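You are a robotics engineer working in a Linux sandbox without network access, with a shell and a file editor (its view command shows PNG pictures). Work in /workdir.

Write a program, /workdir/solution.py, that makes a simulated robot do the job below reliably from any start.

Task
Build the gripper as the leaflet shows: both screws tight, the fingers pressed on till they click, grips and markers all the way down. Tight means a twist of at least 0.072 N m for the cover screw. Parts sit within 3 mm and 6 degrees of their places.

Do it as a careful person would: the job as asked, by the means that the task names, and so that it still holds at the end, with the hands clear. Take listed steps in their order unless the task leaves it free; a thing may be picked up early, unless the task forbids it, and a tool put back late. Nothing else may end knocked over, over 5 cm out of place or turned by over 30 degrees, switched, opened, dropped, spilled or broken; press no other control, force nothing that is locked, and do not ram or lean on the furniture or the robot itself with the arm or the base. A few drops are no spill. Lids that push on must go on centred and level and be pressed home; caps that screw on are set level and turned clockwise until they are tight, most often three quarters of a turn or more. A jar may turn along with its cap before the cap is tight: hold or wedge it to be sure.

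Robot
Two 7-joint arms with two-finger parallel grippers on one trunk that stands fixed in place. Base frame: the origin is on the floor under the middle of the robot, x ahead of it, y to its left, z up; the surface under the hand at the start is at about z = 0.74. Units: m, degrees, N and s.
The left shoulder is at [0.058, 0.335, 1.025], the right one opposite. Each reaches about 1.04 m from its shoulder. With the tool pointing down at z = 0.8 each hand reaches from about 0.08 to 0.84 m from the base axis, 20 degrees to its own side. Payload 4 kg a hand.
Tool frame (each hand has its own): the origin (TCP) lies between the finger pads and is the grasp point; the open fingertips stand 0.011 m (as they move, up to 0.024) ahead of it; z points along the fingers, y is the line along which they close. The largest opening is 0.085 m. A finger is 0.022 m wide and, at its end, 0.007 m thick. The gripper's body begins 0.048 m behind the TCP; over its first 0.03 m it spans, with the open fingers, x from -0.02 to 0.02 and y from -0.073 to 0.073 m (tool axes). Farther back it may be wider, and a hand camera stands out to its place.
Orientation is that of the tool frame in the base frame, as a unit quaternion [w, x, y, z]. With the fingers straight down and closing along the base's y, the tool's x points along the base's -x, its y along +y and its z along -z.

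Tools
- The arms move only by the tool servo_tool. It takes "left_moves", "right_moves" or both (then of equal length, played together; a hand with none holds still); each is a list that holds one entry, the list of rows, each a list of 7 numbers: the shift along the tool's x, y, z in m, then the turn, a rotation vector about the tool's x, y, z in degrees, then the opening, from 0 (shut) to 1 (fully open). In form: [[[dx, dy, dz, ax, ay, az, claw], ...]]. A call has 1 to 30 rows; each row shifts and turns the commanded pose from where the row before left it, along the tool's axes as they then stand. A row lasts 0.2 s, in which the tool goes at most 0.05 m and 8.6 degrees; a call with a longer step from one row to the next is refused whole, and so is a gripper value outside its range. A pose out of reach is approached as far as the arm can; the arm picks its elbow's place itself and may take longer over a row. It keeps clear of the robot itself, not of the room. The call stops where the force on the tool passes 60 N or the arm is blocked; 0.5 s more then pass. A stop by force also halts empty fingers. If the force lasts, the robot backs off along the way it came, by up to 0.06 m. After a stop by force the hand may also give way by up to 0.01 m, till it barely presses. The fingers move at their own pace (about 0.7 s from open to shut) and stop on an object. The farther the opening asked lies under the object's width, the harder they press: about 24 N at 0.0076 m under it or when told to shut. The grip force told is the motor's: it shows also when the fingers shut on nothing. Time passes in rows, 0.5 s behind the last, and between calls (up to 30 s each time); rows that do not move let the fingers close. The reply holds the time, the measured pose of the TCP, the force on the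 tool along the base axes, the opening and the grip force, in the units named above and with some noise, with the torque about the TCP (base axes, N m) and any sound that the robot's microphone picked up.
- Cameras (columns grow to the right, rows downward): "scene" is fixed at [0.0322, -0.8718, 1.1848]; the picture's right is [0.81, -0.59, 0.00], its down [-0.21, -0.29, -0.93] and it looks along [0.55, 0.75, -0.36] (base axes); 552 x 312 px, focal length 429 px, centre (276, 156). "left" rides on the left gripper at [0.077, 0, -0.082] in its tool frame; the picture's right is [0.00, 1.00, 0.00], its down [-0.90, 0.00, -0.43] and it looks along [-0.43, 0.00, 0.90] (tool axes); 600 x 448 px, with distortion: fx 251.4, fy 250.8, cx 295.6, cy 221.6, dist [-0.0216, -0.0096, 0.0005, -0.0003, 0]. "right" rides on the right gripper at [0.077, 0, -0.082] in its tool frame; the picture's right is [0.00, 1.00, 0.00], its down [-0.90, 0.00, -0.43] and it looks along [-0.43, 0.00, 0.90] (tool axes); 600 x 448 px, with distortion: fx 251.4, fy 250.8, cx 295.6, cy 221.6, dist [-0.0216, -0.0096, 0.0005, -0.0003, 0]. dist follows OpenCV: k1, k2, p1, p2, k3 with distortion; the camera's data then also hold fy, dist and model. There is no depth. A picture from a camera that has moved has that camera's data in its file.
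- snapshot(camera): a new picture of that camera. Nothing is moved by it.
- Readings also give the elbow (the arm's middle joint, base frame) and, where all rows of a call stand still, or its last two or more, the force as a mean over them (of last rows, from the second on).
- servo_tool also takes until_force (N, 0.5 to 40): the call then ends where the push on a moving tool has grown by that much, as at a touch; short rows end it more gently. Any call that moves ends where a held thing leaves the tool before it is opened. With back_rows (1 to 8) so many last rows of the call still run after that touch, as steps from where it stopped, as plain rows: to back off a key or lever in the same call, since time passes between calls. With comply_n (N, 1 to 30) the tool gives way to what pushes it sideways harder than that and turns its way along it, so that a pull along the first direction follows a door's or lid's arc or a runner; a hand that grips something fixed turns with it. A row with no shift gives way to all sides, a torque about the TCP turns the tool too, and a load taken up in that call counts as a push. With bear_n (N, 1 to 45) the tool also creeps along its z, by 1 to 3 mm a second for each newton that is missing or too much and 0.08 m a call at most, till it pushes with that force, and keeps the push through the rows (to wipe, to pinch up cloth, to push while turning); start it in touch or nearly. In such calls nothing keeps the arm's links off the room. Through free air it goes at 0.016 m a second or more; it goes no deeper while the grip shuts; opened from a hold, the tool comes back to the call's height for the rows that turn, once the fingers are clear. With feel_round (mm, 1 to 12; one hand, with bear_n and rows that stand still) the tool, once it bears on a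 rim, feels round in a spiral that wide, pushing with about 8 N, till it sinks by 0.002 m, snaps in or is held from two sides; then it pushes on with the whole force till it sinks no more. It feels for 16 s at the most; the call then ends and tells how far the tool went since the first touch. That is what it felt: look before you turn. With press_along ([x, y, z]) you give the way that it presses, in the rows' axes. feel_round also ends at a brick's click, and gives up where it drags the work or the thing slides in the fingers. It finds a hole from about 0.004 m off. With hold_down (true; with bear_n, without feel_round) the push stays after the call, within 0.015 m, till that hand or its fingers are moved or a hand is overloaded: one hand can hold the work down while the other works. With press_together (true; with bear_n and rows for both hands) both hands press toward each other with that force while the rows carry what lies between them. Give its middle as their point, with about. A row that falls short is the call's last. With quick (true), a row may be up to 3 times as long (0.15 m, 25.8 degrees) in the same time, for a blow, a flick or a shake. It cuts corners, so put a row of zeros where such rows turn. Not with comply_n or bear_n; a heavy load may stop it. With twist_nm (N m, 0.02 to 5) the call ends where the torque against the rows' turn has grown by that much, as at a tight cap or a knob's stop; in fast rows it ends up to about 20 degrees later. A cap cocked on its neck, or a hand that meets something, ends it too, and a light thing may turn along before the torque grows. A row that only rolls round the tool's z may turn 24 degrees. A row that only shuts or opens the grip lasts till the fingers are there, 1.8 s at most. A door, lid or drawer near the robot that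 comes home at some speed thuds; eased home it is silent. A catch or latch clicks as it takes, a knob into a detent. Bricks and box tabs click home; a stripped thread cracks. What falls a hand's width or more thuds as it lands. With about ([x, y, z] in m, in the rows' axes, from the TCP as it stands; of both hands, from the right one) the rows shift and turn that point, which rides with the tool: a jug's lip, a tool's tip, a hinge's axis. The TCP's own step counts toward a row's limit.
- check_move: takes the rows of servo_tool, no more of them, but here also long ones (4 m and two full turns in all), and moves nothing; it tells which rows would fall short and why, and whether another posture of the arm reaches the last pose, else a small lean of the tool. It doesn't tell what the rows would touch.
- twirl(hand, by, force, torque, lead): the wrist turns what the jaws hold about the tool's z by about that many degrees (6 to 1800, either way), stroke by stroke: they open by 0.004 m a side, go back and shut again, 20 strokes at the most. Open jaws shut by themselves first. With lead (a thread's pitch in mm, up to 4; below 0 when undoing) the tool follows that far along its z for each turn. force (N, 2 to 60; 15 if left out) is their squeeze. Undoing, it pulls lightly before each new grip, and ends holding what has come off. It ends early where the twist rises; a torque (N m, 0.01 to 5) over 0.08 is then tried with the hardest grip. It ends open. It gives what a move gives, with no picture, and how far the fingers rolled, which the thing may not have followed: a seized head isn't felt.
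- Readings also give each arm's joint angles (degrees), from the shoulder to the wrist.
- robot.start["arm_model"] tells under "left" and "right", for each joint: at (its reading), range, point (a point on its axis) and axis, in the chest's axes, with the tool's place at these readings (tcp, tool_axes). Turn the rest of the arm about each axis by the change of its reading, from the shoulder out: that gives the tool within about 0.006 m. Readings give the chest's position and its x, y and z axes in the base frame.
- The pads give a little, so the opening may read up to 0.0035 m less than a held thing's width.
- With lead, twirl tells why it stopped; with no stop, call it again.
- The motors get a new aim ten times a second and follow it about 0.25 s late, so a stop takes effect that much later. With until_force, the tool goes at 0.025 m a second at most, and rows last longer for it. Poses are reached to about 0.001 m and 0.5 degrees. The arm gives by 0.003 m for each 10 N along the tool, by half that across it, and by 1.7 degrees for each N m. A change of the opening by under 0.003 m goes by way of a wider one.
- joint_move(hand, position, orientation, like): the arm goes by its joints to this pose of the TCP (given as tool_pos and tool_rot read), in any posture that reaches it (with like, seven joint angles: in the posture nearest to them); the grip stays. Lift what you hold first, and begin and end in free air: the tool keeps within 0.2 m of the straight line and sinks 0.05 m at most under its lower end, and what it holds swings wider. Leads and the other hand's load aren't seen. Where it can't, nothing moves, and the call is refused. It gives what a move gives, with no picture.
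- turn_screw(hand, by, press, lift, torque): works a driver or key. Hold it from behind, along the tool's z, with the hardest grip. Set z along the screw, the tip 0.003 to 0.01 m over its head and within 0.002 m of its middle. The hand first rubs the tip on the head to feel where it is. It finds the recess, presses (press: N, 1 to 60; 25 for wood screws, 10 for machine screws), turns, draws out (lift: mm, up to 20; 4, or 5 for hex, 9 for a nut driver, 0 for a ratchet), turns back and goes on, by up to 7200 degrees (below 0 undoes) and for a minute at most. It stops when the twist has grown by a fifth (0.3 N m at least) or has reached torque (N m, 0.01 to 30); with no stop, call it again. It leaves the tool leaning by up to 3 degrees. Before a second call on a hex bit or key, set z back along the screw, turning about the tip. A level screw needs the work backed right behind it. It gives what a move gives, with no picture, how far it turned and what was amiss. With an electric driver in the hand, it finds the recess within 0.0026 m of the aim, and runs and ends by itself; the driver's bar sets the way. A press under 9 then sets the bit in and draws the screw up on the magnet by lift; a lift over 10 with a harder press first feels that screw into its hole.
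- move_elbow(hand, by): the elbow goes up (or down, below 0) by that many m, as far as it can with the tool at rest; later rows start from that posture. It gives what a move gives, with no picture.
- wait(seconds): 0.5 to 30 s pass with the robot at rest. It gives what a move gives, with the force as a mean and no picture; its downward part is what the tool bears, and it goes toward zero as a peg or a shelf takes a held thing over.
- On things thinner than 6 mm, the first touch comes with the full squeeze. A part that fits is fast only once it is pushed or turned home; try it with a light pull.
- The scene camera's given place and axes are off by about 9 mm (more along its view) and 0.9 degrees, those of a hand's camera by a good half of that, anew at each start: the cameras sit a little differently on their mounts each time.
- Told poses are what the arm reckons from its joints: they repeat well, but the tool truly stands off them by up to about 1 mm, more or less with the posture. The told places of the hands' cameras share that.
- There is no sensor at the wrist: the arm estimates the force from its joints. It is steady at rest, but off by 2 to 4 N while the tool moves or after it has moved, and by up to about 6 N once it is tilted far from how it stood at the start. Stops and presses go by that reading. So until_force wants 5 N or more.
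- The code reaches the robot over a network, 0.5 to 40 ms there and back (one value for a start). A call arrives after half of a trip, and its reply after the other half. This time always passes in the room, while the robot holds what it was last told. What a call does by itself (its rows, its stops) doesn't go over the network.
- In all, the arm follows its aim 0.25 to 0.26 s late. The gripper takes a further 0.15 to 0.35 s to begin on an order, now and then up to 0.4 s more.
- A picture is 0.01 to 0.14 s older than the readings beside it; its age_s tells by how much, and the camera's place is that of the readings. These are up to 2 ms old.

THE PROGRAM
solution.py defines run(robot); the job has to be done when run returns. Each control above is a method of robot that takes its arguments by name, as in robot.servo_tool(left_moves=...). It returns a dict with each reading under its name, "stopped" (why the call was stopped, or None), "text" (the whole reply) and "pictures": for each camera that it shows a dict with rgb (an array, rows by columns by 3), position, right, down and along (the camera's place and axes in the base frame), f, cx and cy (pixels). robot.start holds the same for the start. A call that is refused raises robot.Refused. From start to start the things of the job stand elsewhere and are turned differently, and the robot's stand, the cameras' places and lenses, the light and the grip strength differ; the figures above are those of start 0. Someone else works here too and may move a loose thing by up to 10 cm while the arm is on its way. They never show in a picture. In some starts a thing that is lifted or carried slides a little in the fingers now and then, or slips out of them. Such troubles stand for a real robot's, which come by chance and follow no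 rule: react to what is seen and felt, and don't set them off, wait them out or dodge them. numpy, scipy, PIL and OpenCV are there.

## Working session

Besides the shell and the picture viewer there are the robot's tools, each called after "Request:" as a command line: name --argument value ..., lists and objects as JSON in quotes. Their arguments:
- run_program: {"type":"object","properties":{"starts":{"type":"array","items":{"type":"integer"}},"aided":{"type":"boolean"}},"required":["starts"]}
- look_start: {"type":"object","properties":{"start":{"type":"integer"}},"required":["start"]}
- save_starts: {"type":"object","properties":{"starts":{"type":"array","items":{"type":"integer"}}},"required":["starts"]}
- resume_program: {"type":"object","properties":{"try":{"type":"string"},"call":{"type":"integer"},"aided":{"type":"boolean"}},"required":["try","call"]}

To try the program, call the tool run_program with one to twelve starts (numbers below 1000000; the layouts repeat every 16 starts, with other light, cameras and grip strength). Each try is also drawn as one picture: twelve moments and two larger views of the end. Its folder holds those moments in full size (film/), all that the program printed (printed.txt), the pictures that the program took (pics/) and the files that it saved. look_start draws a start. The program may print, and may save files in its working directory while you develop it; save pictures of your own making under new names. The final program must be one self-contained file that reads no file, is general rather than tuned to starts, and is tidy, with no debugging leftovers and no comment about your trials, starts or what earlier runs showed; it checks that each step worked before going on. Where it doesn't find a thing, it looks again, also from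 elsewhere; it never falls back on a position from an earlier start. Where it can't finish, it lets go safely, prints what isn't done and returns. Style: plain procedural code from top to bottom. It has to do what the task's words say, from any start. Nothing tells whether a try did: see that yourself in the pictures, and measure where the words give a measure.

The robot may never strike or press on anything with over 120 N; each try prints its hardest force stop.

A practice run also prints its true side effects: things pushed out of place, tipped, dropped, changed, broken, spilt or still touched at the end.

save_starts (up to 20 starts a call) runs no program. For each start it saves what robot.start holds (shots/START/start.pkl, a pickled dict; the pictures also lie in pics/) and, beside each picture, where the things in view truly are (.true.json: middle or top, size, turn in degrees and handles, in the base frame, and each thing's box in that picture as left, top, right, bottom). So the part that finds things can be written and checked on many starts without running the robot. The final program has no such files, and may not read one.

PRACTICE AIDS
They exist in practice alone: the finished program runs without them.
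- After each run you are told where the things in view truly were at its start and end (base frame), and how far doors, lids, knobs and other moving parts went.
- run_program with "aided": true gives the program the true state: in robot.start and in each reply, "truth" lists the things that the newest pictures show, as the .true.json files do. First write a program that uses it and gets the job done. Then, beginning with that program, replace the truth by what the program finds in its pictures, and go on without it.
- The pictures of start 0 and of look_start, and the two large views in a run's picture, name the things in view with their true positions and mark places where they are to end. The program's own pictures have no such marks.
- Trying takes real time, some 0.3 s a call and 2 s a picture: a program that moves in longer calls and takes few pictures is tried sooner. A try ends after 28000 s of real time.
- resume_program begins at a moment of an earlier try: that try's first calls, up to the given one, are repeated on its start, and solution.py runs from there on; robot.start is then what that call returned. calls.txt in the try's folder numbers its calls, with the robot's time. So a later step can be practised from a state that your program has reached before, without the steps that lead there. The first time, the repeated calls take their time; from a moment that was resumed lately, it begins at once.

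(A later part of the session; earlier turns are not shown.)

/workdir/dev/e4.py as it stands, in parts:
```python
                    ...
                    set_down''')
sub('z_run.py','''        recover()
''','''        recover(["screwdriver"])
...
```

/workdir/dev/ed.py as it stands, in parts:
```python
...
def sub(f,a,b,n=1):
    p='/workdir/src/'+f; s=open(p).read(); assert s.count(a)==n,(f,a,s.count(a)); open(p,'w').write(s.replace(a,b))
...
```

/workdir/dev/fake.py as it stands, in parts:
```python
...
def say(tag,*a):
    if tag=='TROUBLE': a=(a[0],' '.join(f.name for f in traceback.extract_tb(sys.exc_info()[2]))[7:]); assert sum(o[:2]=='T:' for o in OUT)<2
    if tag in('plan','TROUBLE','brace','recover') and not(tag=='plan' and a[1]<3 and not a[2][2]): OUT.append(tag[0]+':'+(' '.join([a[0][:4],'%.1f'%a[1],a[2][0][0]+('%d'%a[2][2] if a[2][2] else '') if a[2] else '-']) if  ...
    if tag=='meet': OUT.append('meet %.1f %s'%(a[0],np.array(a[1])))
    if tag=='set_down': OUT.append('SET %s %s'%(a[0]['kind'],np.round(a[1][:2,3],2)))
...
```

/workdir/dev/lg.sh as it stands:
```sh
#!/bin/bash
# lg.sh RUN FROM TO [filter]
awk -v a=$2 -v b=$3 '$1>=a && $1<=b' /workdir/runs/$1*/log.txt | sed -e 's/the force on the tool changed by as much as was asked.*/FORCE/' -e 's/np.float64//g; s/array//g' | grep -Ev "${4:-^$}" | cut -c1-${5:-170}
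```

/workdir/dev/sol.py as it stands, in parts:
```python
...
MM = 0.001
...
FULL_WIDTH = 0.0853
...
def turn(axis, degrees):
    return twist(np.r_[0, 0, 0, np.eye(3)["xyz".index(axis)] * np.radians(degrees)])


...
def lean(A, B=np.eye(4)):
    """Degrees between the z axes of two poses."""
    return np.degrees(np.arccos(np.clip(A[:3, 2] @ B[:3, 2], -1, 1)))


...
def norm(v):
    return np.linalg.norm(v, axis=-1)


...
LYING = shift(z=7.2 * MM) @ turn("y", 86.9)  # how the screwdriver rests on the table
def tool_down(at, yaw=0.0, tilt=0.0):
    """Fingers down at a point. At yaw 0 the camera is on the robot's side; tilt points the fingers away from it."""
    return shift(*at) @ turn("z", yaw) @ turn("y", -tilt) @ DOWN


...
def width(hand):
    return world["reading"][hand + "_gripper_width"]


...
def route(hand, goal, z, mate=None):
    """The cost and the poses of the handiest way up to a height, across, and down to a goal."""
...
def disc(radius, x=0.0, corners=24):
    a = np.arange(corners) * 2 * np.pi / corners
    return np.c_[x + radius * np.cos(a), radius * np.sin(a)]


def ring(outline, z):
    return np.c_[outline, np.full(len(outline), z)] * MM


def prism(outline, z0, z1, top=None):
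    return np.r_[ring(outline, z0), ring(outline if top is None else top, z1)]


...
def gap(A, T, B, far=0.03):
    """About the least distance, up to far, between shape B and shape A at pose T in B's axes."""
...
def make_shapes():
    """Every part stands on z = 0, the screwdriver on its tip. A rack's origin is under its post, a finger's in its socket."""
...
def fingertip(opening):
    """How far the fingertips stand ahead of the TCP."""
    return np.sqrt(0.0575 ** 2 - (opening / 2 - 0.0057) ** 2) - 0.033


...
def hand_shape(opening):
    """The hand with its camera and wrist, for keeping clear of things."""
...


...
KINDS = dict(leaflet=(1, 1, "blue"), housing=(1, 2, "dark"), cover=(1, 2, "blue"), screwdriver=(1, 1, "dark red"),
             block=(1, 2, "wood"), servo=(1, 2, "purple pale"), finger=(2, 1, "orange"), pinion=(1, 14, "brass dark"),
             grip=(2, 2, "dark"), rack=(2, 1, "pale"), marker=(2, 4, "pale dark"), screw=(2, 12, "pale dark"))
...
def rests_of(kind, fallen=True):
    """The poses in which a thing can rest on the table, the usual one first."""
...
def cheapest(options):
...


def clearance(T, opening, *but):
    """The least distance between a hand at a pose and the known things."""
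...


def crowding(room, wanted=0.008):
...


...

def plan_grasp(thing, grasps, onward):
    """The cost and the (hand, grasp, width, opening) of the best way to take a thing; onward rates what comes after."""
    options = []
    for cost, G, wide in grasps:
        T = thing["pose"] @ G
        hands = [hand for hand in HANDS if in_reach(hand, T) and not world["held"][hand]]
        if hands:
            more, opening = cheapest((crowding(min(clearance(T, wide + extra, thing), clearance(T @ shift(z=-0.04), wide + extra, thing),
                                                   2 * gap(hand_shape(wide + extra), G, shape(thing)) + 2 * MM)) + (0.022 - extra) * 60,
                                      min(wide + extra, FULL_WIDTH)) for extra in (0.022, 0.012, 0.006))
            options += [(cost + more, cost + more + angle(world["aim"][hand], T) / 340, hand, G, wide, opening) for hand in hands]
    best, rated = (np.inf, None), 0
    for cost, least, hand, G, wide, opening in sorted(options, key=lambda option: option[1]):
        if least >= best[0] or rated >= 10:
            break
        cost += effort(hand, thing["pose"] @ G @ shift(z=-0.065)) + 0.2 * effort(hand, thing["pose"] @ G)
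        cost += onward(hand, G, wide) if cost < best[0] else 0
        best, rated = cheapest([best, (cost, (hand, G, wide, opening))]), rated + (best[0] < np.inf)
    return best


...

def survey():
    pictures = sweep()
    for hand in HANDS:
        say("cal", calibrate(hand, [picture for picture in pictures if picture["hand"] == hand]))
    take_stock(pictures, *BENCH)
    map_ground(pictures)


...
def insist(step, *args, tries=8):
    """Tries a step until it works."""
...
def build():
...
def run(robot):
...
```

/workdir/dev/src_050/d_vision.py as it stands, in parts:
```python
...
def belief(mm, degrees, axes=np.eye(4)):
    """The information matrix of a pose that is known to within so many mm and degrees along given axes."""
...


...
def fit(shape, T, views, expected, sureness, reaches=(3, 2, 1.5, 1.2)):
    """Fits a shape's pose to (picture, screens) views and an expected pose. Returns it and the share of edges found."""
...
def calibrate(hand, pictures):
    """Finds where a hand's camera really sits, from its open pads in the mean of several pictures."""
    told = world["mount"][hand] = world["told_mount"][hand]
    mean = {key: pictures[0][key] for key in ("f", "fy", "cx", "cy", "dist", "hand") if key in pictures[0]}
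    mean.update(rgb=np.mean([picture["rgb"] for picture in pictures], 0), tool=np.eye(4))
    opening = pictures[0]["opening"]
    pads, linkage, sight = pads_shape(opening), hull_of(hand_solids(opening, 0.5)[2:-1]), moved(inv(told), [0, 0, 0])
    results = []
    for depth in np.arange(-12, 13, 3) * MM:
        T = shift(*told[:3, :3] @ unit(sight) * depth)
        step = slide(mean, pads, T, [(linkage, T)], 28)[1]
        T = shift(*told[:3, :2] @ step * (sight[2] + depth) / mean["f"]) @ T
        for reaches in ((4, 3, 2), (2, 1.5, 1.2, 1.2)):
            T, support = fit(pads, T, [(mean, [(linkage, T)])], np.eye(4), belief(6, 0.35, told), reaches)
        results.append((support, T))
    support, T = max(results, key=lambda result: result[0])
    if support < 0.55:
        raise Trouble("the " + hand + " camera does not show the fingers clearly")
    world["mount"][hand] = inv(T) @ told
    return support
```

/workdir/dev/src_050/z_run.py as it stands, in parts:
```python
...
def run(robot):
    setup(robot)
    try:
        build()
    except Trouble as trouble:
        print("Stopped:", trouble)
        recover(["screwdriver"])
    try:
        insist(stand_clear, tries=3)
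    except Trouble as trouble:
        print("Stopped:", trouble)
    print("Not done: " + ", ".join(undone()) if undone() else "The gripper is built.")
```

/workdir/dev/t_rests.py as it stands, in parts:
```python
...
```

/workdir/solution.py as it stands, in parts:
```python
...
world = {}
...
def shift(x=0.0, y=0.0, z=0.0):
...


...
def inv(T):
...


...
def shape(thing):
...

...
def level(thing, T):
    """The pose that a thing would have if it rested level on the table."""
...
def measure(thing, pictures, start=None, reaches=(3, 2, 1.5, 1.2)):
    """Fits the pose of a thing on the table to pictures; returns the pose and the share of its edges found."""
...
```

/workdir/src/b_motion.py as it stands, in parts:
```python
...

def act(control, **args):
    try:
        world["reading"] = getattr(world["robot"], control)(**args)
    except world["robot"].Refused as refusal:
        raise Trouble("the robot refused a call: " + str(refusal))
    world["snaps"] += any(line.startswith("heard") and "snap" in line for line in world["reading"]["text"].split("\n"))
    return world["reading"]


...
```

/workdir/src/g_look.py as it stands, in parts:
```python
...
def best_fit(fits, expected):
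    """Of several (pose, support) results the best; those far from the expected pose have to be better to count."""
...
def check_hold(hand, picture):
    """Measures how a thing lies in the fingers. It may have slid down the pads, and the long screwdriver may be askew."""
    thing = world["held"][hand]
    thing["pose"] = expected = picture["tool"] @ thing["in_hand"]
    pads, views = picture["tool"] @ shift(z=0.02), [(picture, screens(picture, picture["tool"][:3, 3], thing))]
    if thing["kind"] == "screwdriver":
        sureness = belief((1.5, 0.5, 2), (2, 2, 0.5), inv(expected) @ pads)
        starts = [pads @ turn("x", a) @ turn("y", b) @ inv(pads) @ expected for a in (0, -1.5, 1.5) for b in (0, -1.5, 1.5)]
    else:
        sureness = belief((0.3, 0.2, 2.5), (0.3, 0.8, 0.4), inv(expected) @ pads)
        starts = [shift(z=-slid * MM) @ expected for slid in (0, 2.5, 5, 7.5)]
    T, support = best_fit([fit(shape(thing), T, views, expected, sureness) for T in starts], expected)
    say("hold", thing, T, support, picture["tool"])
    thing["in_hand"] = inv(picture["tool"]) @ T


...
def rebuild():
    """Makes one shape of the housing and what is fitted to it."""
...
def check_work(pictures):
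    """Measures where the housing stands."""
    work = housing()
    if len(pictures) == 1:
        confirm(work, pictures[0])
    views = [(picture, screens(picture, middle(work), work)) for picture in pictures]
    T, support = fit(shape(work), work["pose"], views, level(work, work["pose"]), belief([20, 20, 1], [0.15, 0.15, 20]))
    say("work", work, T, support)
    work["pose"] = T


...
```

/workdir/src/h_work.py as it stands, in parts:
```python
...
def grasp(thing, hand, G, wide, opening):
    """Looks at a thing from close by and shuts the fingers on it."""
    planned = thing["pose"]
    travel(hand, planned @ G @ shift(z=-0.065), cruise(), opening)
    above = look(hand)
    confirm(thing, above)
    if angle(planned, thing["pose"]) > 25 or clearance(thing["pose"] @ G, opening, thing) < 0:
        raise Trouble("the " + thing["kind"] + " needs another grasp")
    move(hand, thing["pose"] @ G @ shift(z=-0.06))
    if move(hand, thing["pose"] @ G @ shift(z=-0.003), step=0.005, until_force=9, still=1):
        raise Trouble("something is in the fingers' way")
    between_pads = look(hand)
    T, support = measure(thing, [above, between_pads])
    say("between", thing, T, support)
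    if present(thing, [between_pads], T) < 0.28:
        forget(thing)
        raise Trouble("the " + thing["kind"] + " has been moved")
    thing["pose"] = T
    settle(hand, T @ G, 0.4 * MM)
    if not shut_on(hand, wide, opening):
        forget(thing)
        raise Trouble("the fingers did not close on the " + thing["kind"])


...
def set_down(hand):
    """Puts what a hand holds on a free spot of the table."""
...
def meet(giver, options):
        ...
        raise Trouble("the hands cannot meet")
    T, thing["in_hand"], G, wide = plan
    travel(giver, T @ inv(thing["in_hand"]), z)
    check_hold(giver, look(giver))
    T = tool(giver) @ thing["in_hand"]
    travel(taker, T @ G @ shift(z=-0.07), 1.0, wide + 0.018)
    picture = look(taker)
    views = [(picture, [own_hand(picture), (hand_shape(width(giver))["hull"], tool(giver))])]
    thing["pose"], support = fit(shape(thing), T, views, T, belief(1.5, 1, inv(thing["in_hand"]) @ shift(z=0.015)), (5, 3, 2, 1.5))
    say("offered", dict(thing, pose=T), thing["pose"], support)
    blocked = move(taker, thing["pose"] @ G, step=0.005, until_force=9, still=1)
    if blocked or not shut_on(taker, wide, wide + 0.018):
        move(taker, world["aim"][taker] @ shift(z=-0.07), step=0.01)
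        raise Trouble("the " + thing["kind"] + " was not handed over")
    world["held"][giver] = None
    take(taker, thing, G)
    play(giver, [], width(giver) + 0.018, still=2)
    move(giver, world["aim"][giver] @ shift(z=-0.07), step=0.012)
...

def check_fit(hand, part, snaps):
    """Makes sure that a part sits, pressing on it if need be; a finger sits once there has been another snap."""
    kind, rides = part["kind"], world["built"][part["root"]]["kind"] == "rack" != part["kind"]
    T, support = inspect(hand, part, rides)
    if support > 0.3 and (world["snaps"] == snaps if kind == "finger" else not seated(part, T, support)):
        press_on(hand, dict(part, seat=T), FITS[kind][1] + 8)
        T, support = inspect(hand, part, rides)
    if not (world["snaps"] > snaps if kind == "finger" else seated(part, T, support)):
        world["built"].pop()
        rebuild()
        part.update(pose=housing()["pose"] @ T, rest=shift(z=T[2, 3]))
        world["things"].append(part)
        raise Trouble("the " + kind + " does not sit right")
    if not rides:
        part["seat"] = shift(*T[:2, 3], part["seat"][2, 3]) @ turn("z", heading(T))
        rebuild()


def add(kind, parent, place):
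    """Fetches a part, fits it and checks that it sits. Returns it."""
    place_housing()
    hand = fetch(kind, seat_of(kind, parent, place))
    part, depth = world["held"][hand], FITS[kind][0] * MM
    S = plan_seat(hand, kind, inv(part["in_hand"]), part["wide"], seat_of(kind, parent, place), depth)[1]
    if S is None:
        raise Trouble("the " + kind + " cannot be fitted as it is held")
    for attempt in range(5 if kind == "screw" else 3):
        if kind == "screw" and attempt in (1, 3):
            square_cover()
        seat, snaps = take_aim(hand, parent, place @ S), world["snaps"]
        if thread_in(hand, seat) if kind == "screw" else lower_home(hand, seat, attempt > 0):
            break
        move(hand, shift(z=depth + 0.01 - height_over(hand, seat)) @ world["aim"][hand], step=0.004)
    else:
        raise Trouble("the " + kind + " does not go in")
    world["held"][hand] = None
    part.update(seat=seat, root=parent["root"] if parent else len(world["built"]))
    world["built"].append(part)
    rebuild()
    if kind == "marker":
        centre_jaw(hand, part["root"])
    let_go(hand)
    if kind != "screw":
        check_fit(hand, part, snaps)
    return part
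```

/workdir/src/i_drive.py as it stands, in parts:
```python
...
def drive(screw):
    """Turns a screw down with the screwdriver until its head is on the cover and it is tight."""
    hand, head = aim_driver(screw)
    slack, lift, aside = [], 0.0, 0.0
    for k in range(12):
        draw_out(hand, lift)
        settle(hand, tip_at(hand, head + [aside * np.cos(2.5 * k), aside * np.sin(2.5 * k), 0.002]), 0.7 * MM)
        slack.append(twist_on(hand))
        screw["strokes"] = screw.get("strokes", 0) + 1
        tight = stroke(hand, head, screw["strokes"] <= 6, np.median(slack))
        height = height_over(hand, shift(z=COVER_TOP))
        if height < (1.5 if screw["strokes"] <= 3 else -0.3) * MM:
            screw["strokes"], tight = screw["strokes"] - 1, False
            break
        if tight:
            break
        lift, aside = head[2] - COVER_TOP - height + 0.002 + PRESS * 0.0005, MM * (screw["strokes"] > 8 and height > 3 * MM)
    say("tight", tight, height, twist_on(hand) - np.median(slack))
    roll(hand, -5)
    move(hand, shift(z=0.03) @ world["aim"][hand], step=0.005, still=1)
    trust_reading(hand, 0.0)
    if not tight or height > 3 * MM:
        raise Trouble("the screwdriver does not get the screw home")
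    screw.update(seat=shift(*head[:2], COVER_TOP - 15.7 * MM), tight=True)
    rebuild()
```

View /workdir/runs/052_start30/film.png

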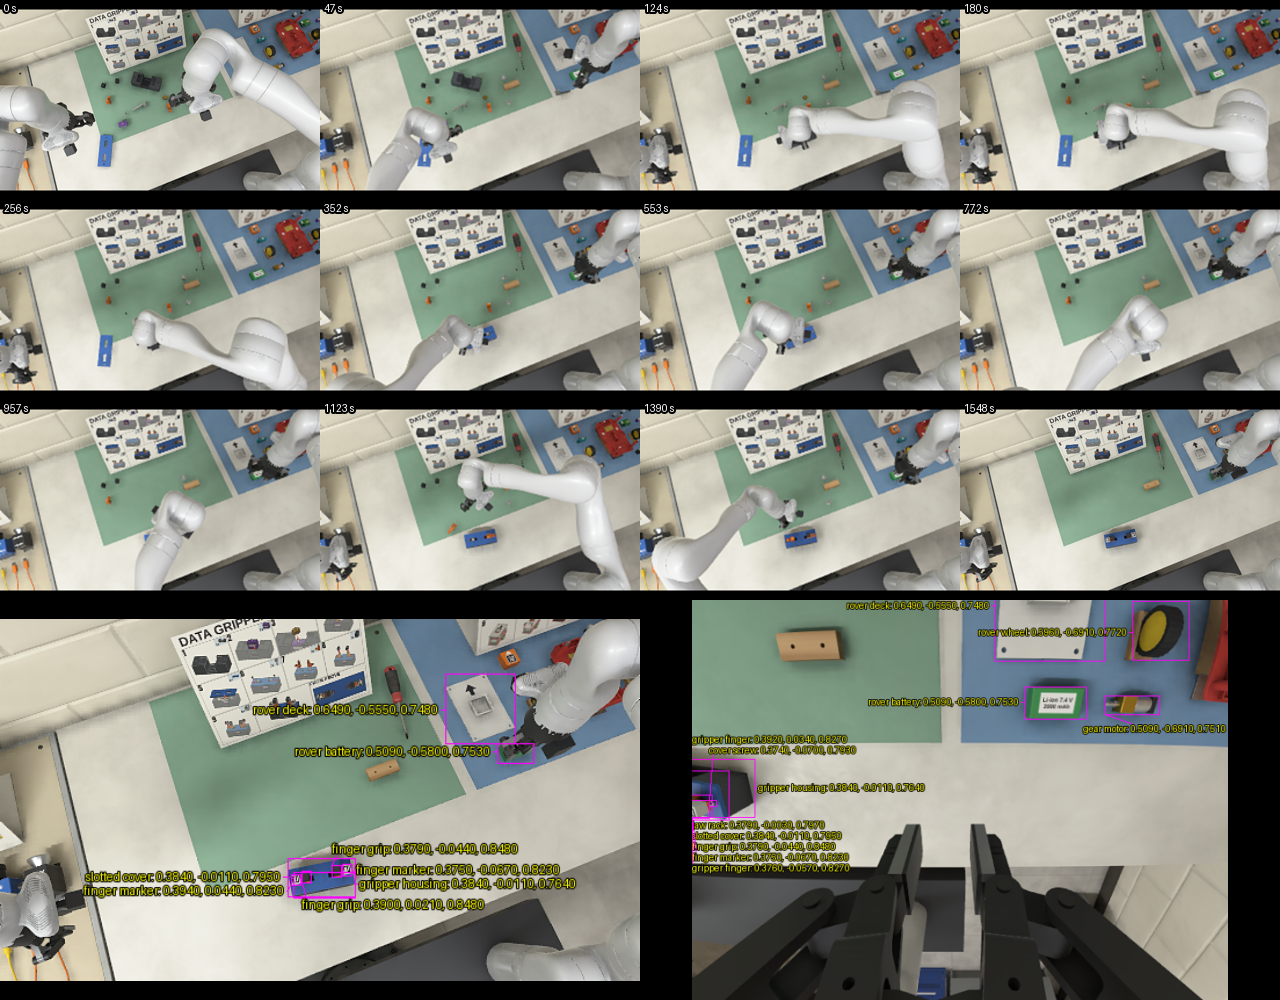

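View /workdir/runs/052_start29/film.png

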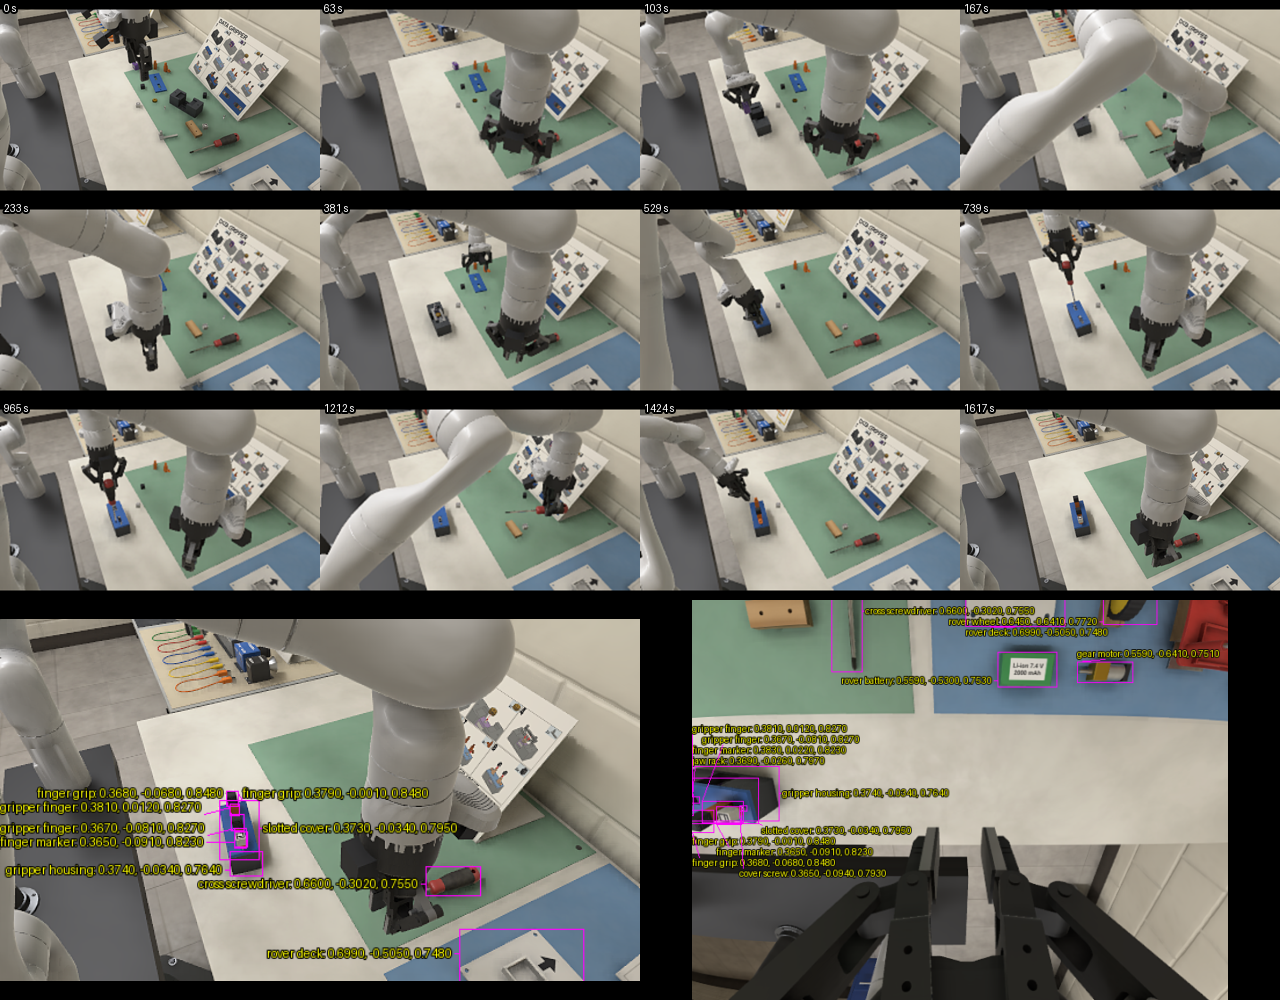

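```bash
cd /workdir; cp -r src dev/src_052; cat build.py; grep -n "say(" src/*.py | cut -c1-170; python -m pyflakes --version; dev/lg.sh 052_start29 95 175 'cal|work|confirm housing|out of reach' 170 | cut -c1-170
```

```text
import sys,glob
src=''.join(open(f).read().rstrip('\n')+'\n\n' for f in sorted(glob.glob('/workdir/src/*.py'))).rstrip('\n')+'\n'
open('/workdir/dev/sol.py','w').write(src)
for f in sys.argv[1:]: src+='\n\n'+open(f'/workdir/dev/{f}.py').read()
open('/workdir/solution.py','w').write(src)
print(len(src.split('\n')),'lines')
src/g_look.py:45:            say("found", kind, [(round(thing["rating"], 2), np.round(middle(thing), 3), round(lean(thing["rest"]))) for thing in found[:3]])
src/g_look.py:67:        say("cal", calibrate(hand, [picture for picture in pictures if picture["hand"] == hand]))
src/g_look.py:128:    say("confirm", thing, T, support)
src/g_look.py:152:    say("hold", thing, T, support, picture["tool"])
src/g_look.py:163:    say("tip", thing, T, support, picture["tool"])
src/g_look.py:185:    say("screw", off @ picture["tool"][:3, :3] * 1e3, clear)
src/g_look.py:195:    say("hole", off @ work[:3, :3] * 1e3, clear)
src/g_look.py:215:    say("work", work, T, support)
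src/g_look.py:247:    say("parent", dict(parts[0], pose=was), T, support)
src/h_work.py:6:    say("width", width(hand), wide, world["reading"][hand + "_grasp_force"])
src/h_work.py:26:    say("between", thing, T, support)
src/h_work.py:89:    say("set_down", thing, tool(hand) @ thing["in_hand"], 0)
src/h_work.py:112:    say("meet", cost, len(options))
src/h_work.py:123:    say("offered", dict(thing, pose=T), thing["pose"], support)
src/h_work.py:174:            say("recover", str(trouble))
src/h_work.py:183:            say("TROUBLE", str(trouble))
src/h_work.py:230:        say("plan", kind, cost, plan and (plan[0], plan[2:], round(lean(plan[1], DOWN))))
src/h_work.py:277:    say("down", hand, seat)
src/h_work.py:286:    say("entry", hand, seat)
src/h_work.py:291:        say("felt", hand, seat)
src/h_work.py:303:        say("entry", hand, seat)
src/h_work.py:305:        say("down", hand, seat)
src/h_work.py:317:    say("down", hand, spot)
src/h_work.py:335:        say("down", hand, seat)
src/h_work.py:360:                say("pushed", inv(work["pose"]) @ tool(hand)[:, 3] * 1e3, world["reading"][hand + "_contact_force"])
src/h_work.py:398:    say("inspect", dict(part, pose=part["seat"]), T, support)
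src/i_drive.py:73:    say("roll", hand, degrees)
src/i_drive.py:104:    say("error", error * 1e3)
src/i_drive.py:116:    say("along", work, T, support)
src/i_drive.py:154:    say("tight", tight, height, twist_on(hand) - np.median(slack))
95 inspect pinion sup 0.80 d -0.21 -0.39 0.83 -0.50 -0.21 -0.28 | at -0.38 0.42 42.92 -0.55 0.30 -103.32
95 ========= add rack t 156.1 cpu 71 MB 293
95 plan rack 0.6721 ('right', (0.0091, 0.0311), 0)
98 confirm rack sup 0.66 d -1.13 -1.09 0.77 1.65 -0.26 -0.62 | at 607.33 -398.54 739.95 1.81 5.23 170.70
101 between rack sup 0.36 d 0.06 0.01 -0.05 0.24 -0.02 -0.14 | at 607.27 -398.54 739.91 1.85 5.59 170.55
105 width 0.0 0.0091 24.6
106 TROUBLE the fingers did not close on the rack @ insist add fetch pick grasp
108 plan rack 1.0777 ('right', (0.0091, 0.0311), 0)
110 confirm rack sup 0.52 d 0.85 2.42 0.91 0.98 -0.34 0.12 | at 495.95 -170.33 739.99 -0.00 0.27 -12.21
113 between rack sup 0.58 d 0.04 0.42 0.90 0.33 0.23 -0.33 | at 496.08 -169.93 740.89 0.35 0.46 -12.55
116 width 0.0088 0.0091 30.7
119 hold rack sup 0.52 d -0.40 0.01 0.05 -0.19 -0.52 -0.16 | at -0.48 0.01 45.17 126.98 126.63 0.63
122 hold rack sup 0.59 d -0.14 0.02 0.37 -0.10 0.03 0.13 | at -0.62 0.03 45.53 126.80 126.74 0.49
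127 entry -0.00 0.46 11.79 -0.13 -0.37 -0.24 F [0.7, 1.4, -0.7]
128    > stopped in row 14 (right hand): FORCE
128 down 0.51 0.16 0.79 -0.13 -0.37 -0.24 F [0.6, 0.4, -0.3]
134 inspect rack sup 0.59 d 0.03 0.24 0.64 0.53 0.22 -0.50 | at -36.05 0.24 42.94 0.53 0.22 -0.50
134 ========= add rack t 208.1 cpu 74 MB 293
143 found rack [((0.29), ([ 0.402, -0.054,  0.745]), 99), ((0.21), ([0.379, 0.004, 0.751]), 90), ((0.1), ([ 0.614, -0.205,  0.746]), 123)]
python3.13: No module named pyflakes
```

```bash
cd /workdir; dev/lg.sh 052_start29 1 27 'cal' 200;  dev/lg.sh 052_start29 370 490 'cal|work|confirm housing|out of reach|roll 25|roll 14|along' 170 | cut -c1-130; dev/lg.sh 052_start30 614 705 'cal|work|confirm housing|out of reach|between|width' 170 | cut -c1-150
```

```text
26 found leaflet [((0.59), ([ 0.919, -0.038,  0.873]), 0)]
26 found housing [((0.66), ([ 0.666, -0.073,  0.765]), 0)]
26 found cover [((0.75), ([0.623, 0.137, 0.743]), 0)]
26 found screwdriver [((0.55), ([ 0.657, -0.302,  0.752]), 87)]
26 found block [((0.68), ([ 0.627, -0.201,  0.747]), 0)]
26 found servo [((0.76), ([0.569, 0.306, 0.761]), 0)]
26 found finger [((0.64), ([0.671, 0.265, 0.767]), 0), ((0.64), ([0.711, 0.199, 0.767]), 0)]
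26 found pinion [((0.61), ([0.556, 0.022, 0.744]), 0)]
26 found grip [((0.73), ([0.541, 0.132, 0.751]), 0), ((0.63), ([ 0.78 , -0.055,  0.75 ]), 0), ((0.23), ([ 0.716, -0.086,  0.751]), 0)]
26 found rack [((0.45), ([ 0.521, -0.184,  0.756]), 0), ((0.38), ([ 0.579, -0.389,  0.756]), 0), ((0.3), ([ 0.71 , -0.495,  0.758]), 0)]
26 found marker [((0.64), ([0.474, 0.024, 0.748]), 0), ((0.6), ([ 0.675, -0.213,  0.749]), 0), ((0.33), ([ 0.733, -0.501,  0.747]), 0)]
26 found screw [((0.62), ([ 0.776, -0.204,  0.748]), 0), ((0.48), ([ 0.574, -0.047,  0.749]), 0), ((0.34), ([ 0.622, -0.557,  0.75 ]), 0)]
26 ========= add servo t 30.1 cpu 65 MB 293
371 roll -270 t 636 q7 -128 tip [59.45 -0.24 69.85] F [-0.6, 2.1, -2.1] Tz -0.08 []
374 roll 270 t 647 q7 119 tip [59.8  -1.68 67.56] F [-0.5, -1.5, 6.9] Tz 0.02 []
376 roll -270 t 655 q7 -134 tip [60.99 -0.68 69.18] F [-0.5, 2.2, -1.7] Tz 0.04 []
382 roll 270 t 669 q7 114 tip [59.88 -1.67 66.86] F [-0.5, 2.0, 9.1] Tz -0.03 []
384 roll -270 t 678 q7 -139 tip [60.46 -0.88 70.96] F [-0.9, 0.6, -2.1] Tz 0.07 []
389 roll 270 t 690 q7 109 tip [59.96 -2.19 66.35] F [-0.2, -0.1, 6.4] Tz -0.08 []
391 roll -270 t 698 q7 -144 tip [59.88 -0.25 71.16] F [-0.1, 1.7, -1.7] Tz 0.03 []
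394 roll 270 t 709 q7 104 tip [59.97 -1.82 69.95] F [-1.1, 1.9, 5.3] Tz 0.06 []
396 roll -270 t 718 q7 -148 tip [59.85 -1.87 70.67] F [0.9, 1.0, -2.9] Tz 0.05 []
403 roll 270 t 733 q7 101 tip [53.38 -6.82 64.8 ] F [-0.3, -0.9, 7.3] Tz -0.01 []
405 roll -270 t 741 q7 -150 tip [59.26 -4.21 68.76] F [-0.9, 1.3, -1.5] Tz -0.09 []
419 roll -180 t 767 q7 -88 tip [ 5.956e+01 -7.000e-02  7.027e+01] F [0.3, 1.3, -0.1] Tz -0.07 []
433 roll -270 t 795 q7 -110 tip [58.19 -0.27 71.66] F [0.2, 0.4, -1.4] Tz -0.06 []
446 roll -270 t 822 q7 -132 tip [60.12  0.86 70.37] F [-0.8, 0.8, -1.3] Tz -0.01 []
461 roll -270 t 850 q7 -155 tip [58.89 -1.82 70.86] F [0.0, 0.7, -1.4] Tz -0.06 []
473 roll -180 t 874 q7 -91 tip [60.82 -0.25 71.26] F [1.3, 0.1, -2.2] Tz 0.03 []
487 tight True 0.0048 0.45
488 roll -5 t 898 q7 119 tip [58.7  -0.67 65.26] F [-1.0, -1.3, 7.1] Tz -0.05 []
489 TROUBLE the screwdriver does not get the screw home @ insist drive
614 parent rack sup 0.77 d 1.31 -0.09 -0.01 0.04 0.23 -0.06 | at -35.57 -0.26 42.31 0.04 0.23 -0.06
614 inspect finger sup 0.77 d 0.06 -0.10 -0.20 -0.04 0.51 -0.10 | at -35.50 -0.36 61.50 -0.04 0.51 -0.15
614 ========= add finger t 1112.3 cpu 171 MB 310
623 found finger []
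658 found finger [((0.66), ([0.479, 0.099, 0.759]), 90)]
658 plan finger inf None
661 confirm finger sup 0.77 d -0.15 -0.79 -1.17 0.01 1.01 0.04 | at 495.24 75.59 748.32 -93.86 50.82 92.31
667 meet 0.85 6
669 hold finger sup 0.79 d 0.50 0.02 0.33 -0.03 0.08 -0.07 | at -3.54 0.02 18.28 127.49 -0.05 126.96
671 offered finger sup 0.48 d 1.09 -0.20 2.21 -1.30 0.06 1.11 | at 454.34 -8.03 944.14 -25.06 46.00 91.86
678 hold finger sup 0.87 d -1.38 -0.13 2.12 0.08 -1.22 0.28 | at -1.37 2.10 67.36 -126.88 126.27 -1.36
680    > stopped in row 10 (left hand): FORCE
680 set_down finger sup 0.00 d 0.00 0.00 1.02 -0.06 -0.08 -0.00 | at 499.76 10.70 740.02 0.02 -0.11 90.18
682 plan finger 1.1258 ('right', (0.017, 0.039), 0)
685 confirm finger sup 0.85 d -0.60 -0.96 -0.14 -0.09 0.44 -0.00 | at 500.73 10.10 738.86 -0.42 0.28 90.18
693 hold finger sup 0.79 d -0.57 0.01 3.02 -0.00 -1.50 -0.02 | at 0.59 0.01 41.44 0.03 178.45 -0.00
693 parent rack sup 0.54 d 0.50 0.50 -0.00 0.01 -0.01 -0.55 | at 34.82 0.02 42.30 0.01 0.02 179.93
696 hold finger sup 0.78 d 0.02 -0.00 -0.43 0.03 -0.47 0.03 | at 0.61 0.01 41.01 -0.02 177.98 0.04
696 parent rack sup 0.58 d 0.01 0.00 0.01 0.00 0.14 -0.05 | at 34.81 0.02 42.30 -0.22 0.00 179.88
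697 entry -0.07 0.02 15.87 0.12 0.23 -0.19 F [-0.1, -0.6, -0.7]
698    > heard: snap
698 down -0.81 0.36 -0.23 0.21 0.16 -0.20 F [0.1, -1.3, 4.9]
699 down -2.92 0.64 -3.01 0.35 0.49 -0.04 F [-5.1, -4.8, 24.8]
705 parent rack sup 0.69 d -0.83 0.50 0.04 -0.06 0.20 -0.02 | at 35.63 -0.49 42.34 -0.31 -0.10 179.87
705 inspect finger sup 0.70 d 0.05 0.14 0.17 0.01 0.22 0.08 | at 35.58 -0.63 61.91 -0.34 0.02 179.95
705 ========= add grip t 1289.2 cpu 198 MB 329
705 plan grip 5.737 ('left', (0.02, 0.041999999999999996), 0)
```

```bash
cd /workdir/dev && python - <<'E'
from ed import *
import re,glob
sub('g_look.py','say("cal", calibrate(hand, [picture for picture in pictures if picture["hand"] == hand]))','calibrate(hand, [picture for picture in pictures if picture["hand"] == hand])')
sub('d_vision.py','''    world["mount"][hand] = inv(T) @ told
    return support''','''    world["mount"][hand] = inv(T) @ told''')
sub('h_work.py','say("recover", str(trouble))','report("Could not draw back: " + str(trouble))')
sub('h_work.py','say("TROUBLE", str(trouble))','report("Trying again: " + str(trouble))')
for f in glob.glob('/workdir/src/*.py'):
    s=open(f).read(); open(f,'w').write(re.sub(r'(?m)^ *say\(.*\n','',s))
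sub('b_motion.py','''def act(control''','''def report(text):
    print(f"{world['reading']['t']:5.0f} s  {text}")


def act(control''')
sub('g_look.py','''    T, support = best_fit([fit(shape(thing), T, views, expected, sureness) for T in starts], expected)
    thing["in_hand"]''','''    T = best_fit([fit(shape(thing), T, views, expected, sureness) for T in starts], expected)[0]
    thing["in_hand"]''',2)
sub('g_look.py','''    T, support = fit(shape(work), work["pose"], views, level(work, work["pose"]), belief([20, 20, 1], [0.15, 0.15, 20]))
    work["pose"] = T
''','''    work["pose"] = fit(shape(work), work["pose"], views, level(work, work["pose"]), belief([20, 20, 1], [0.15, 0.15, 20]))[0]
''')
sub('h_work.py','T, support = measure(thing, [above, between_pads])','T = measure(thing, [above, between_pads])[0]')
sub('h_work.py','''    thing["pose"], support = fit(shape(thing), T, views, T, belief(1.5, 1, inv(thing["in_hand"]) @ shift(z=0.015)), (5, 3, 2, 1.5))
''','''    thing["pose"] = fit(shape(thing), T, views, T, belief(1.5, 1, inv(thing["in_hand"]) @ shift(z=0.015)), (5, 3, 2, 1.5))[0]
''')
sub('h_work.py','''    if S is None:
        raise''','''    if S is None:
        set_down(hand)
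        raise''')
sub('h_work.py','''        check_fit(hand, part, snaps)
    return part''','''        check_fit(hand, part, snaps)
    report("Fitted: " + kind)
    return part''')
sub('i_drive.py','''tight=True)
    rebuild()''','''tight=True)
    rebuild()
    report("Tightened: screw")''')
sub('z_run.py','''print("Stopped:", trouble)''','''report("Stopped: " + str(trouble))''',2)
E
cd /workdir; python build.py; python - <<'E'
import ast,re
s=open('/workdir/solution.py').read(); t=ast.parse(s)
names=[n.name for n in t.body if isinstance(n,ast.FunctionDef)]+[x.id for n in t.body if isinstance(n,ast.Assign) for x in ast.walk(n.targets[0]) if isinstance(x,ast.Name)]
for n in names:
    if len(re.findall(r'\b'+n+r'\b',s))<2: print('unused',n)
import builtins
glob=set(names)|set(dir(builtins))|{'np','cv2','functools','itertools','ndimage','spatial','Rotation','Trouble'}
for f in t.body:
    if isinstance(f,ast.FunctionDef):
        st={x.id for x in ast.walk(f) if isinstance(x,ast.Name) and isinstance(x.ctx,ast.Store)}|{a.arg for a in ast.walk(f) if isinstance(a,ast.arg)}|{h.name for h in ast.walk(f) if isinstance(h,(ast.ExceptHandler,ast.FunctionDef)) and h.name}
        ld={x.id for x in ast.walk(f) if isinstance(x,ast.Name) and isinstance(x.ctx,ast.Load)}
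        if st-ld-{'_',f.name}: print(f.name,'unused local',st-ld-{'_',f.name})
        if ld-st-glob: print(f.name,'UNDEFINED',ld-st-glob)
print(max(len(l) for l in s.split('\n')), 'say' in re.findall(r'\w+',s))
E
cd dev; (timeout 100 python fake.py 3 > /tmp/r1.txt 2>&1 &) ; timeout 100 python t_rests.py rack | head -8; sleep 8; cat /tmp/r1.txt
```

```text
2043 lines
unused run
184 False
rack lean 98 up [ 0.99  0.   -0.14]
       [] 1.5s
       [] 1.6s
       [] 1.7s
       [] 1.9s
rack lean 123 up [ 0.    0.84 -0.54]
       [] 2.4s
   fake: awkward inf right [  49.   49.   86.  126.   85. -117.  175.]
   53 s  Fitted: servo
   74 s  Fitted: pinion
  101 s  Fitted: rack
  125 s  Fitted: rack
  154 s  Fitted: cover
  201 s  Fitted: screw
  229 s  Fitted: screw
  427 s  Tightened: screw
  587 s  Tightened: screw
  656 s  Fitted: finger
  691 s  Fitted: finger
  718 s  Fitted: grip
  746 s  Fitted: grip
  772 s  Fitted: marker
  800 s  Fitted: marker
3 16s sim 800 tilt14|q[-28.  92.  44.]|q[-16.  72. -20.]
Traceback (most recent call last):
  File "/workdir/dev/t_rests.py", line 20, in <module>
    print('      ',OUT,'%.1fs'%(time.time()-t0),flush=True)
    ~~~~~^^^^^^^^^^^^^^^^^^^^^^^^^^^^^^^^^^^^^^^^^^^^^^^^^^
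BrokenPipeError: [Errno 32] Broken pipe
Exception ignored on flushing sys.stdout:
BrokenPipeError: [Errno 32] Broken pipe
```

```bash
cd /workdir; awk 'length>136{print FILENAME":"FNR": "$0}' src/*.py
```

```text
src/c_shapes.py:140:     screw = shape_of([prism(disc(2.1), 0.3, 15.7), prism(disc(4.4), 15.7, 19), prism(disc(4.4), 19, 20, disc(4))], [ring(disc(2.8), 20)], 0.7)
src/c_shapes.py:143:     profile = ((0, 0.8), (5, 2.5), (102, 2.5)), ((102, 9.5), (107, 12.6), (125.5, 11.8), (150, 15.6), (190, 15.6), (199.5, 12.6), (204, 7))
src/e_find.py:73:             bits[((hue - h0) % 360 <= h1 - h0) & (strength >= s0) & (strength <= s1) & (bright >= b0 * light) & (bright <= b1 * light)] |= 1 << k
src/e_find.py:149:     tints = [[1 << list(COLOURS).index(colour) for colour in KINDS[one][2].split()] for one in [kind] + [part["kind"] for part in on_top]]
src/e_find.py:188:         stable = ((sides[:, :3] @ foot + sides[:, 3]) / norm(np.cross(sides[:, :3], face[:3])).clip(min=1e-6)).max() < -0.04 * norm(foot - centre)
src/e_find.py:190:         if stable and not (kind in ("pinion", "cover") and lean(rest) > 170) and all(np.degrees(np.arccos(np.clip((rest @ turn("z", 360 * k / turns))[2, :3] @ one[2, :3], -1, 1))) > 16
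src/e_find.py:227:         if all(distance(shape(one)["hull"], moved(inv(one["pose"]) @ thing["pose"], shape(thing)["probes"])).min() > 0.004 for one in distinct):
src/f_plan.py:22:     housing=([(x, 0, 10, 0, 58) for x in (50, -50)] + [(58, y, 26, None, 52) for y in (15, -15)], [(x, 0, 46, 0, 58) for x in (52, -52)]),
src/f_plan.py:75:                 G = shift(*np.array([x, y, z]) * MM) @ axes @ tool_down((0, 0, 0), 0, tilt) @ shift(aside * MM, 0, depth * MM - fingertip(wide * MM))
src/f_plan.py:102:             more, opening = cheapest((crowding(min(clearance(T, wide + extra, thing), clearance(T @ shift(z=-0.04), wide + extra, thing),
src/f_plan.py:122:         room = crowding(min(clearance(work["pose"] @ seat @ S @ G, wide + more) for more in (0, 0.008)), 0.004 + 0.004 * (kind == "screw"))
src/g_look.py:126:         T, support = measure(thing, [picture], max((T @ turn("z", a) for a in (0, 90, 180, 270)), key=lambda S: bar_contrast(picture, S)))
src/g_look.py:158:     starts = [shift(*(picture["tool"][:3, :2] @ (x * MM, y * MM))[:2]) @ expected for x in (0, -1.5, 1.5, -3, 3) for y in (0, -1.2, 1.2)]
src/h_work.py:102:     """Passes a thing to the other hand in free air. Each option is the thing's pose, the giver's grip, the taker's grasp and its width."""
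src/h_work.py:108:             cost, plan = cheapest([(cost, plan), (way + route(taker, T @ G @ shift(z=-0.07), 1.0, T @ inv(grip))[0], (T, grip, G, wide))])
src/h_work.py:334:     cost, *way = cheapest((effort(hand, down_at(93, yaw)) + effort(hand, down_at(-93, yaw)), hand, yaw) for hand in free for yaw in (0, 180))
src/h_work.py:383:     T, support = fit_fitted([part], pictures, part["seat"], [(0, 0, z * MM) for z in (0, 3, 6)], belief([slack, slack, 3], [1.5, 1.5, 3]))
src/i_drive.py:24:     poses = [shift(x, side * y, world["table"] + 0.23) @ turn("z", side * 90) @ shift(-SHAFT) @ LYING for x in (0.42, 0.48) for y in (0, -0.07)]
```

```bash
cd /workdir/dev && python - <<'E'
from ed import *
import ast
old=ast.dump(ast.parse(open('/workdir/solution.py').read()))
def brk(f,a,b,n): sub(f,a+' '+b,a+'\n'+' '*n+b)
brk('c_shapes.py','prism(disc(4.4), 19, 20, disc(4))],','[ring(disc(2.8), 20)], 0.7)',21)
sub('c_shapes.py','profile = ((0, 0.8), (5, 2.5), (102, 2.5)), ((102, 9.5), (107, 12.6), (125.5, 11.8), (150, 15.6), (190, 15.6), (199.5, 12.6), (204, 7))','''profile = (((0, 0.8), (5, 2.5), (102, 2.5)),
               ((102, 9.5), (107, 12.6), (125.5, 11.8), (150, 15.6), (190, 15.6), (199.5, 12.6), (204, 7)))''')
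brk('e_find.py','(strength <= s1)','& (bright >= b0 * light)',17)
brk('e_find.py','KINDS[one][2].split()]','for one in [kind]',13)
brk('e_find.py','''shape(thing)["probes"])).min() > 0.004''','for one in distinct',15)
brk('f_plan.py','for y in (15, -15)],','[(x, 0, 46',13)
brk('g_look.py','for a in (0, 90, 180, 270)),','key=lambda S',55)
brk('g_look.py','@ expected','for x in (0, -1.5, 1.5, -3, 3)',14)
brk('h_work.py','hand, yaw)','for hand in free for yaw',26)
brk('h_work.py','for z in (0, 3, 6)],','belief([slack',28)
brk('i_drive.py','@ LYING','for x in (0.42, 0.48)',13)
brk('f_plan.py','for more in (0, 0.008)),','0.004 + 0.004',24)
import subprocess; subprocess.run('python /workdir/build.py',shell=True)
print(old==ast.dump(ast.parse(open('/workdir/solution.py').read())))
sub('e_find.py','''        stable = ((sides[:, :3] @ foot + sides[:, 3]) / norm(np.cross(sides[:, :3], face[:3])).clip(min=1e-6)).max() < -0.04 * norm(foot - centre)
        turns = KINDS[kind][1]
        if stable and not (kind in ("pinion", "cover") and lean(rest) > 170) and all(np.degrees(np.arccos(np.clip((rest @ turn("z", 360 * k / turns))[2, :3] @ one[2, :3], -1, 1))) > 16
                          for one in rests for k in range(turns)):
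''','''        inward = -((sides[:, :3] @ foot + sides[:, 3]) / norm(np.cross(sides[:, :3], face[:3])).clip(min=1e-6)).max()
        turns, reversible = KINDS[kind][1], kind in ("pinion", "cover")
        new = all(lean(inv(rest @ turn("z", 360 * k / turns)), inv(one)) > 16 for one in rests for k in range(turns))
        if new and inward > 0.04 * norm(foot - centre) and not (reversible and lean(rest) > 170):
''')
sub('f_plan.py','''                G = shift(*np.array([x, y, z]) * MM) @ axes @ tool_down((0, 0, 0), 0, tilt) @ shift(aside * MM, 0, depth * MM - fingertip(wide * MM))
''','''                reach = shift(aside * MM, 0, depth * MM - fingertip(wide * MM))
                G = shift(x * MM, y * MM, z * MM) @ axes @ tool_down((0, 0, 0), 0, tilt) @ reach
''')
sub('f_plan.py','''            more, opening = cheapest((crowding(min(clearance(T, wide + extra, thing), clearance(T @ shift(z=-0.04), wide + extra, thing),
                                                   2 * gap(hand_shape(wide + extra), G, shape(thing)) + 2 * MM)) + (0.022 - extra) * 60,
                                      min(wide + extra, FULL_WIDTH)) for extra in (0.022, 0.012, 0.006))
''','''            more, opening = cheapest((crowding(room_to_grasp(thing, G, wide + extra)) + (0.022 - extra) * 60,
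                                      min(wide + extra, FULL_WIDTH)) for extra in (0.022, 0.012, 0.006))
''')
sub('f_plan.py','''def plan_grasp(''','''def room_to_grasp(thing, G, opening):
    T = thing["pose"] @ G
    return min(clearance(T, opening, thing), clearance(T @ shift(z=-0.04), opening, thing),
               2 * gap(hand_shape(opening), G, shape(thing)) + 2 * MM)


def plan_grasp(''')
sub('h_work.py','''"""Passes a thing to the other hand in free air. Each option is the thing's pose, the giver's grip, the taker's grasp and its width."""''','''"""Passes a thing to the other hand in free air. Options are (its pose, the giver's grip, the taker's grasp, the width there)."""''')
sub('h_work.py','''            cost, plan = cheapest([(cost, plan), (way + route(taker, T @ G @ shift(z=-0.07), 1.0, T @ inv(grip))[0], (T, grip, G, wide))])
''','''            way += route(taker, T @ G @ shift(z=-0.07), 1.0, T @ inv(grip))[0]
            cost, plan = cheapest([(cost, plan), (way, (T, grip, G, wide))])
''')
sub('z_run.py','    survey()\n','    insist(survey, tries=3)\n')
E
cd /workdir; python build.py; cd dev; python - <<'E'
import sol,numpy as np
sol.world.update(shapes=sol.make_shapes(),built=[])
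for k in sol.FALLEN: print(k,[round(sol.lean(r)) for r in sol.rests_of(k)])
E
(timeout 100 python fake.py 11 2>&1 | tail -2 > /tmp/r1.txt &) ; timeout 100 python t_rests.py finger 2>&1 | tail -6; sleep 3; cat /tmp/r1.txt; cp /workdir/solution.py final_a.py
```

```text
2055 lines
True
2062 lines
housing [0, 180, 90, 90]
servo [0, 90, 147, 180, 90]
pinion [0, 90]
rack [0, 98, 123, 99, 90]
cover [0, 90, 90]
screw [0, 180, 82]
finger [0, 90, 127, 23, 90, 90]
grip [0, 90, 180, 90]
marker [0, 90, 180]
       [] 1.2s
finger lean 90 up [-0. -1.  0.]
       [] 1.1s
       [] 1.1s
       [] 1.2s
       [] 1.4s
  880 s  Fitted: marker
11 22s sim 880 tilt14|tilt13|q[-26.  95.  11.]|q[-21.  78. -30.]
```

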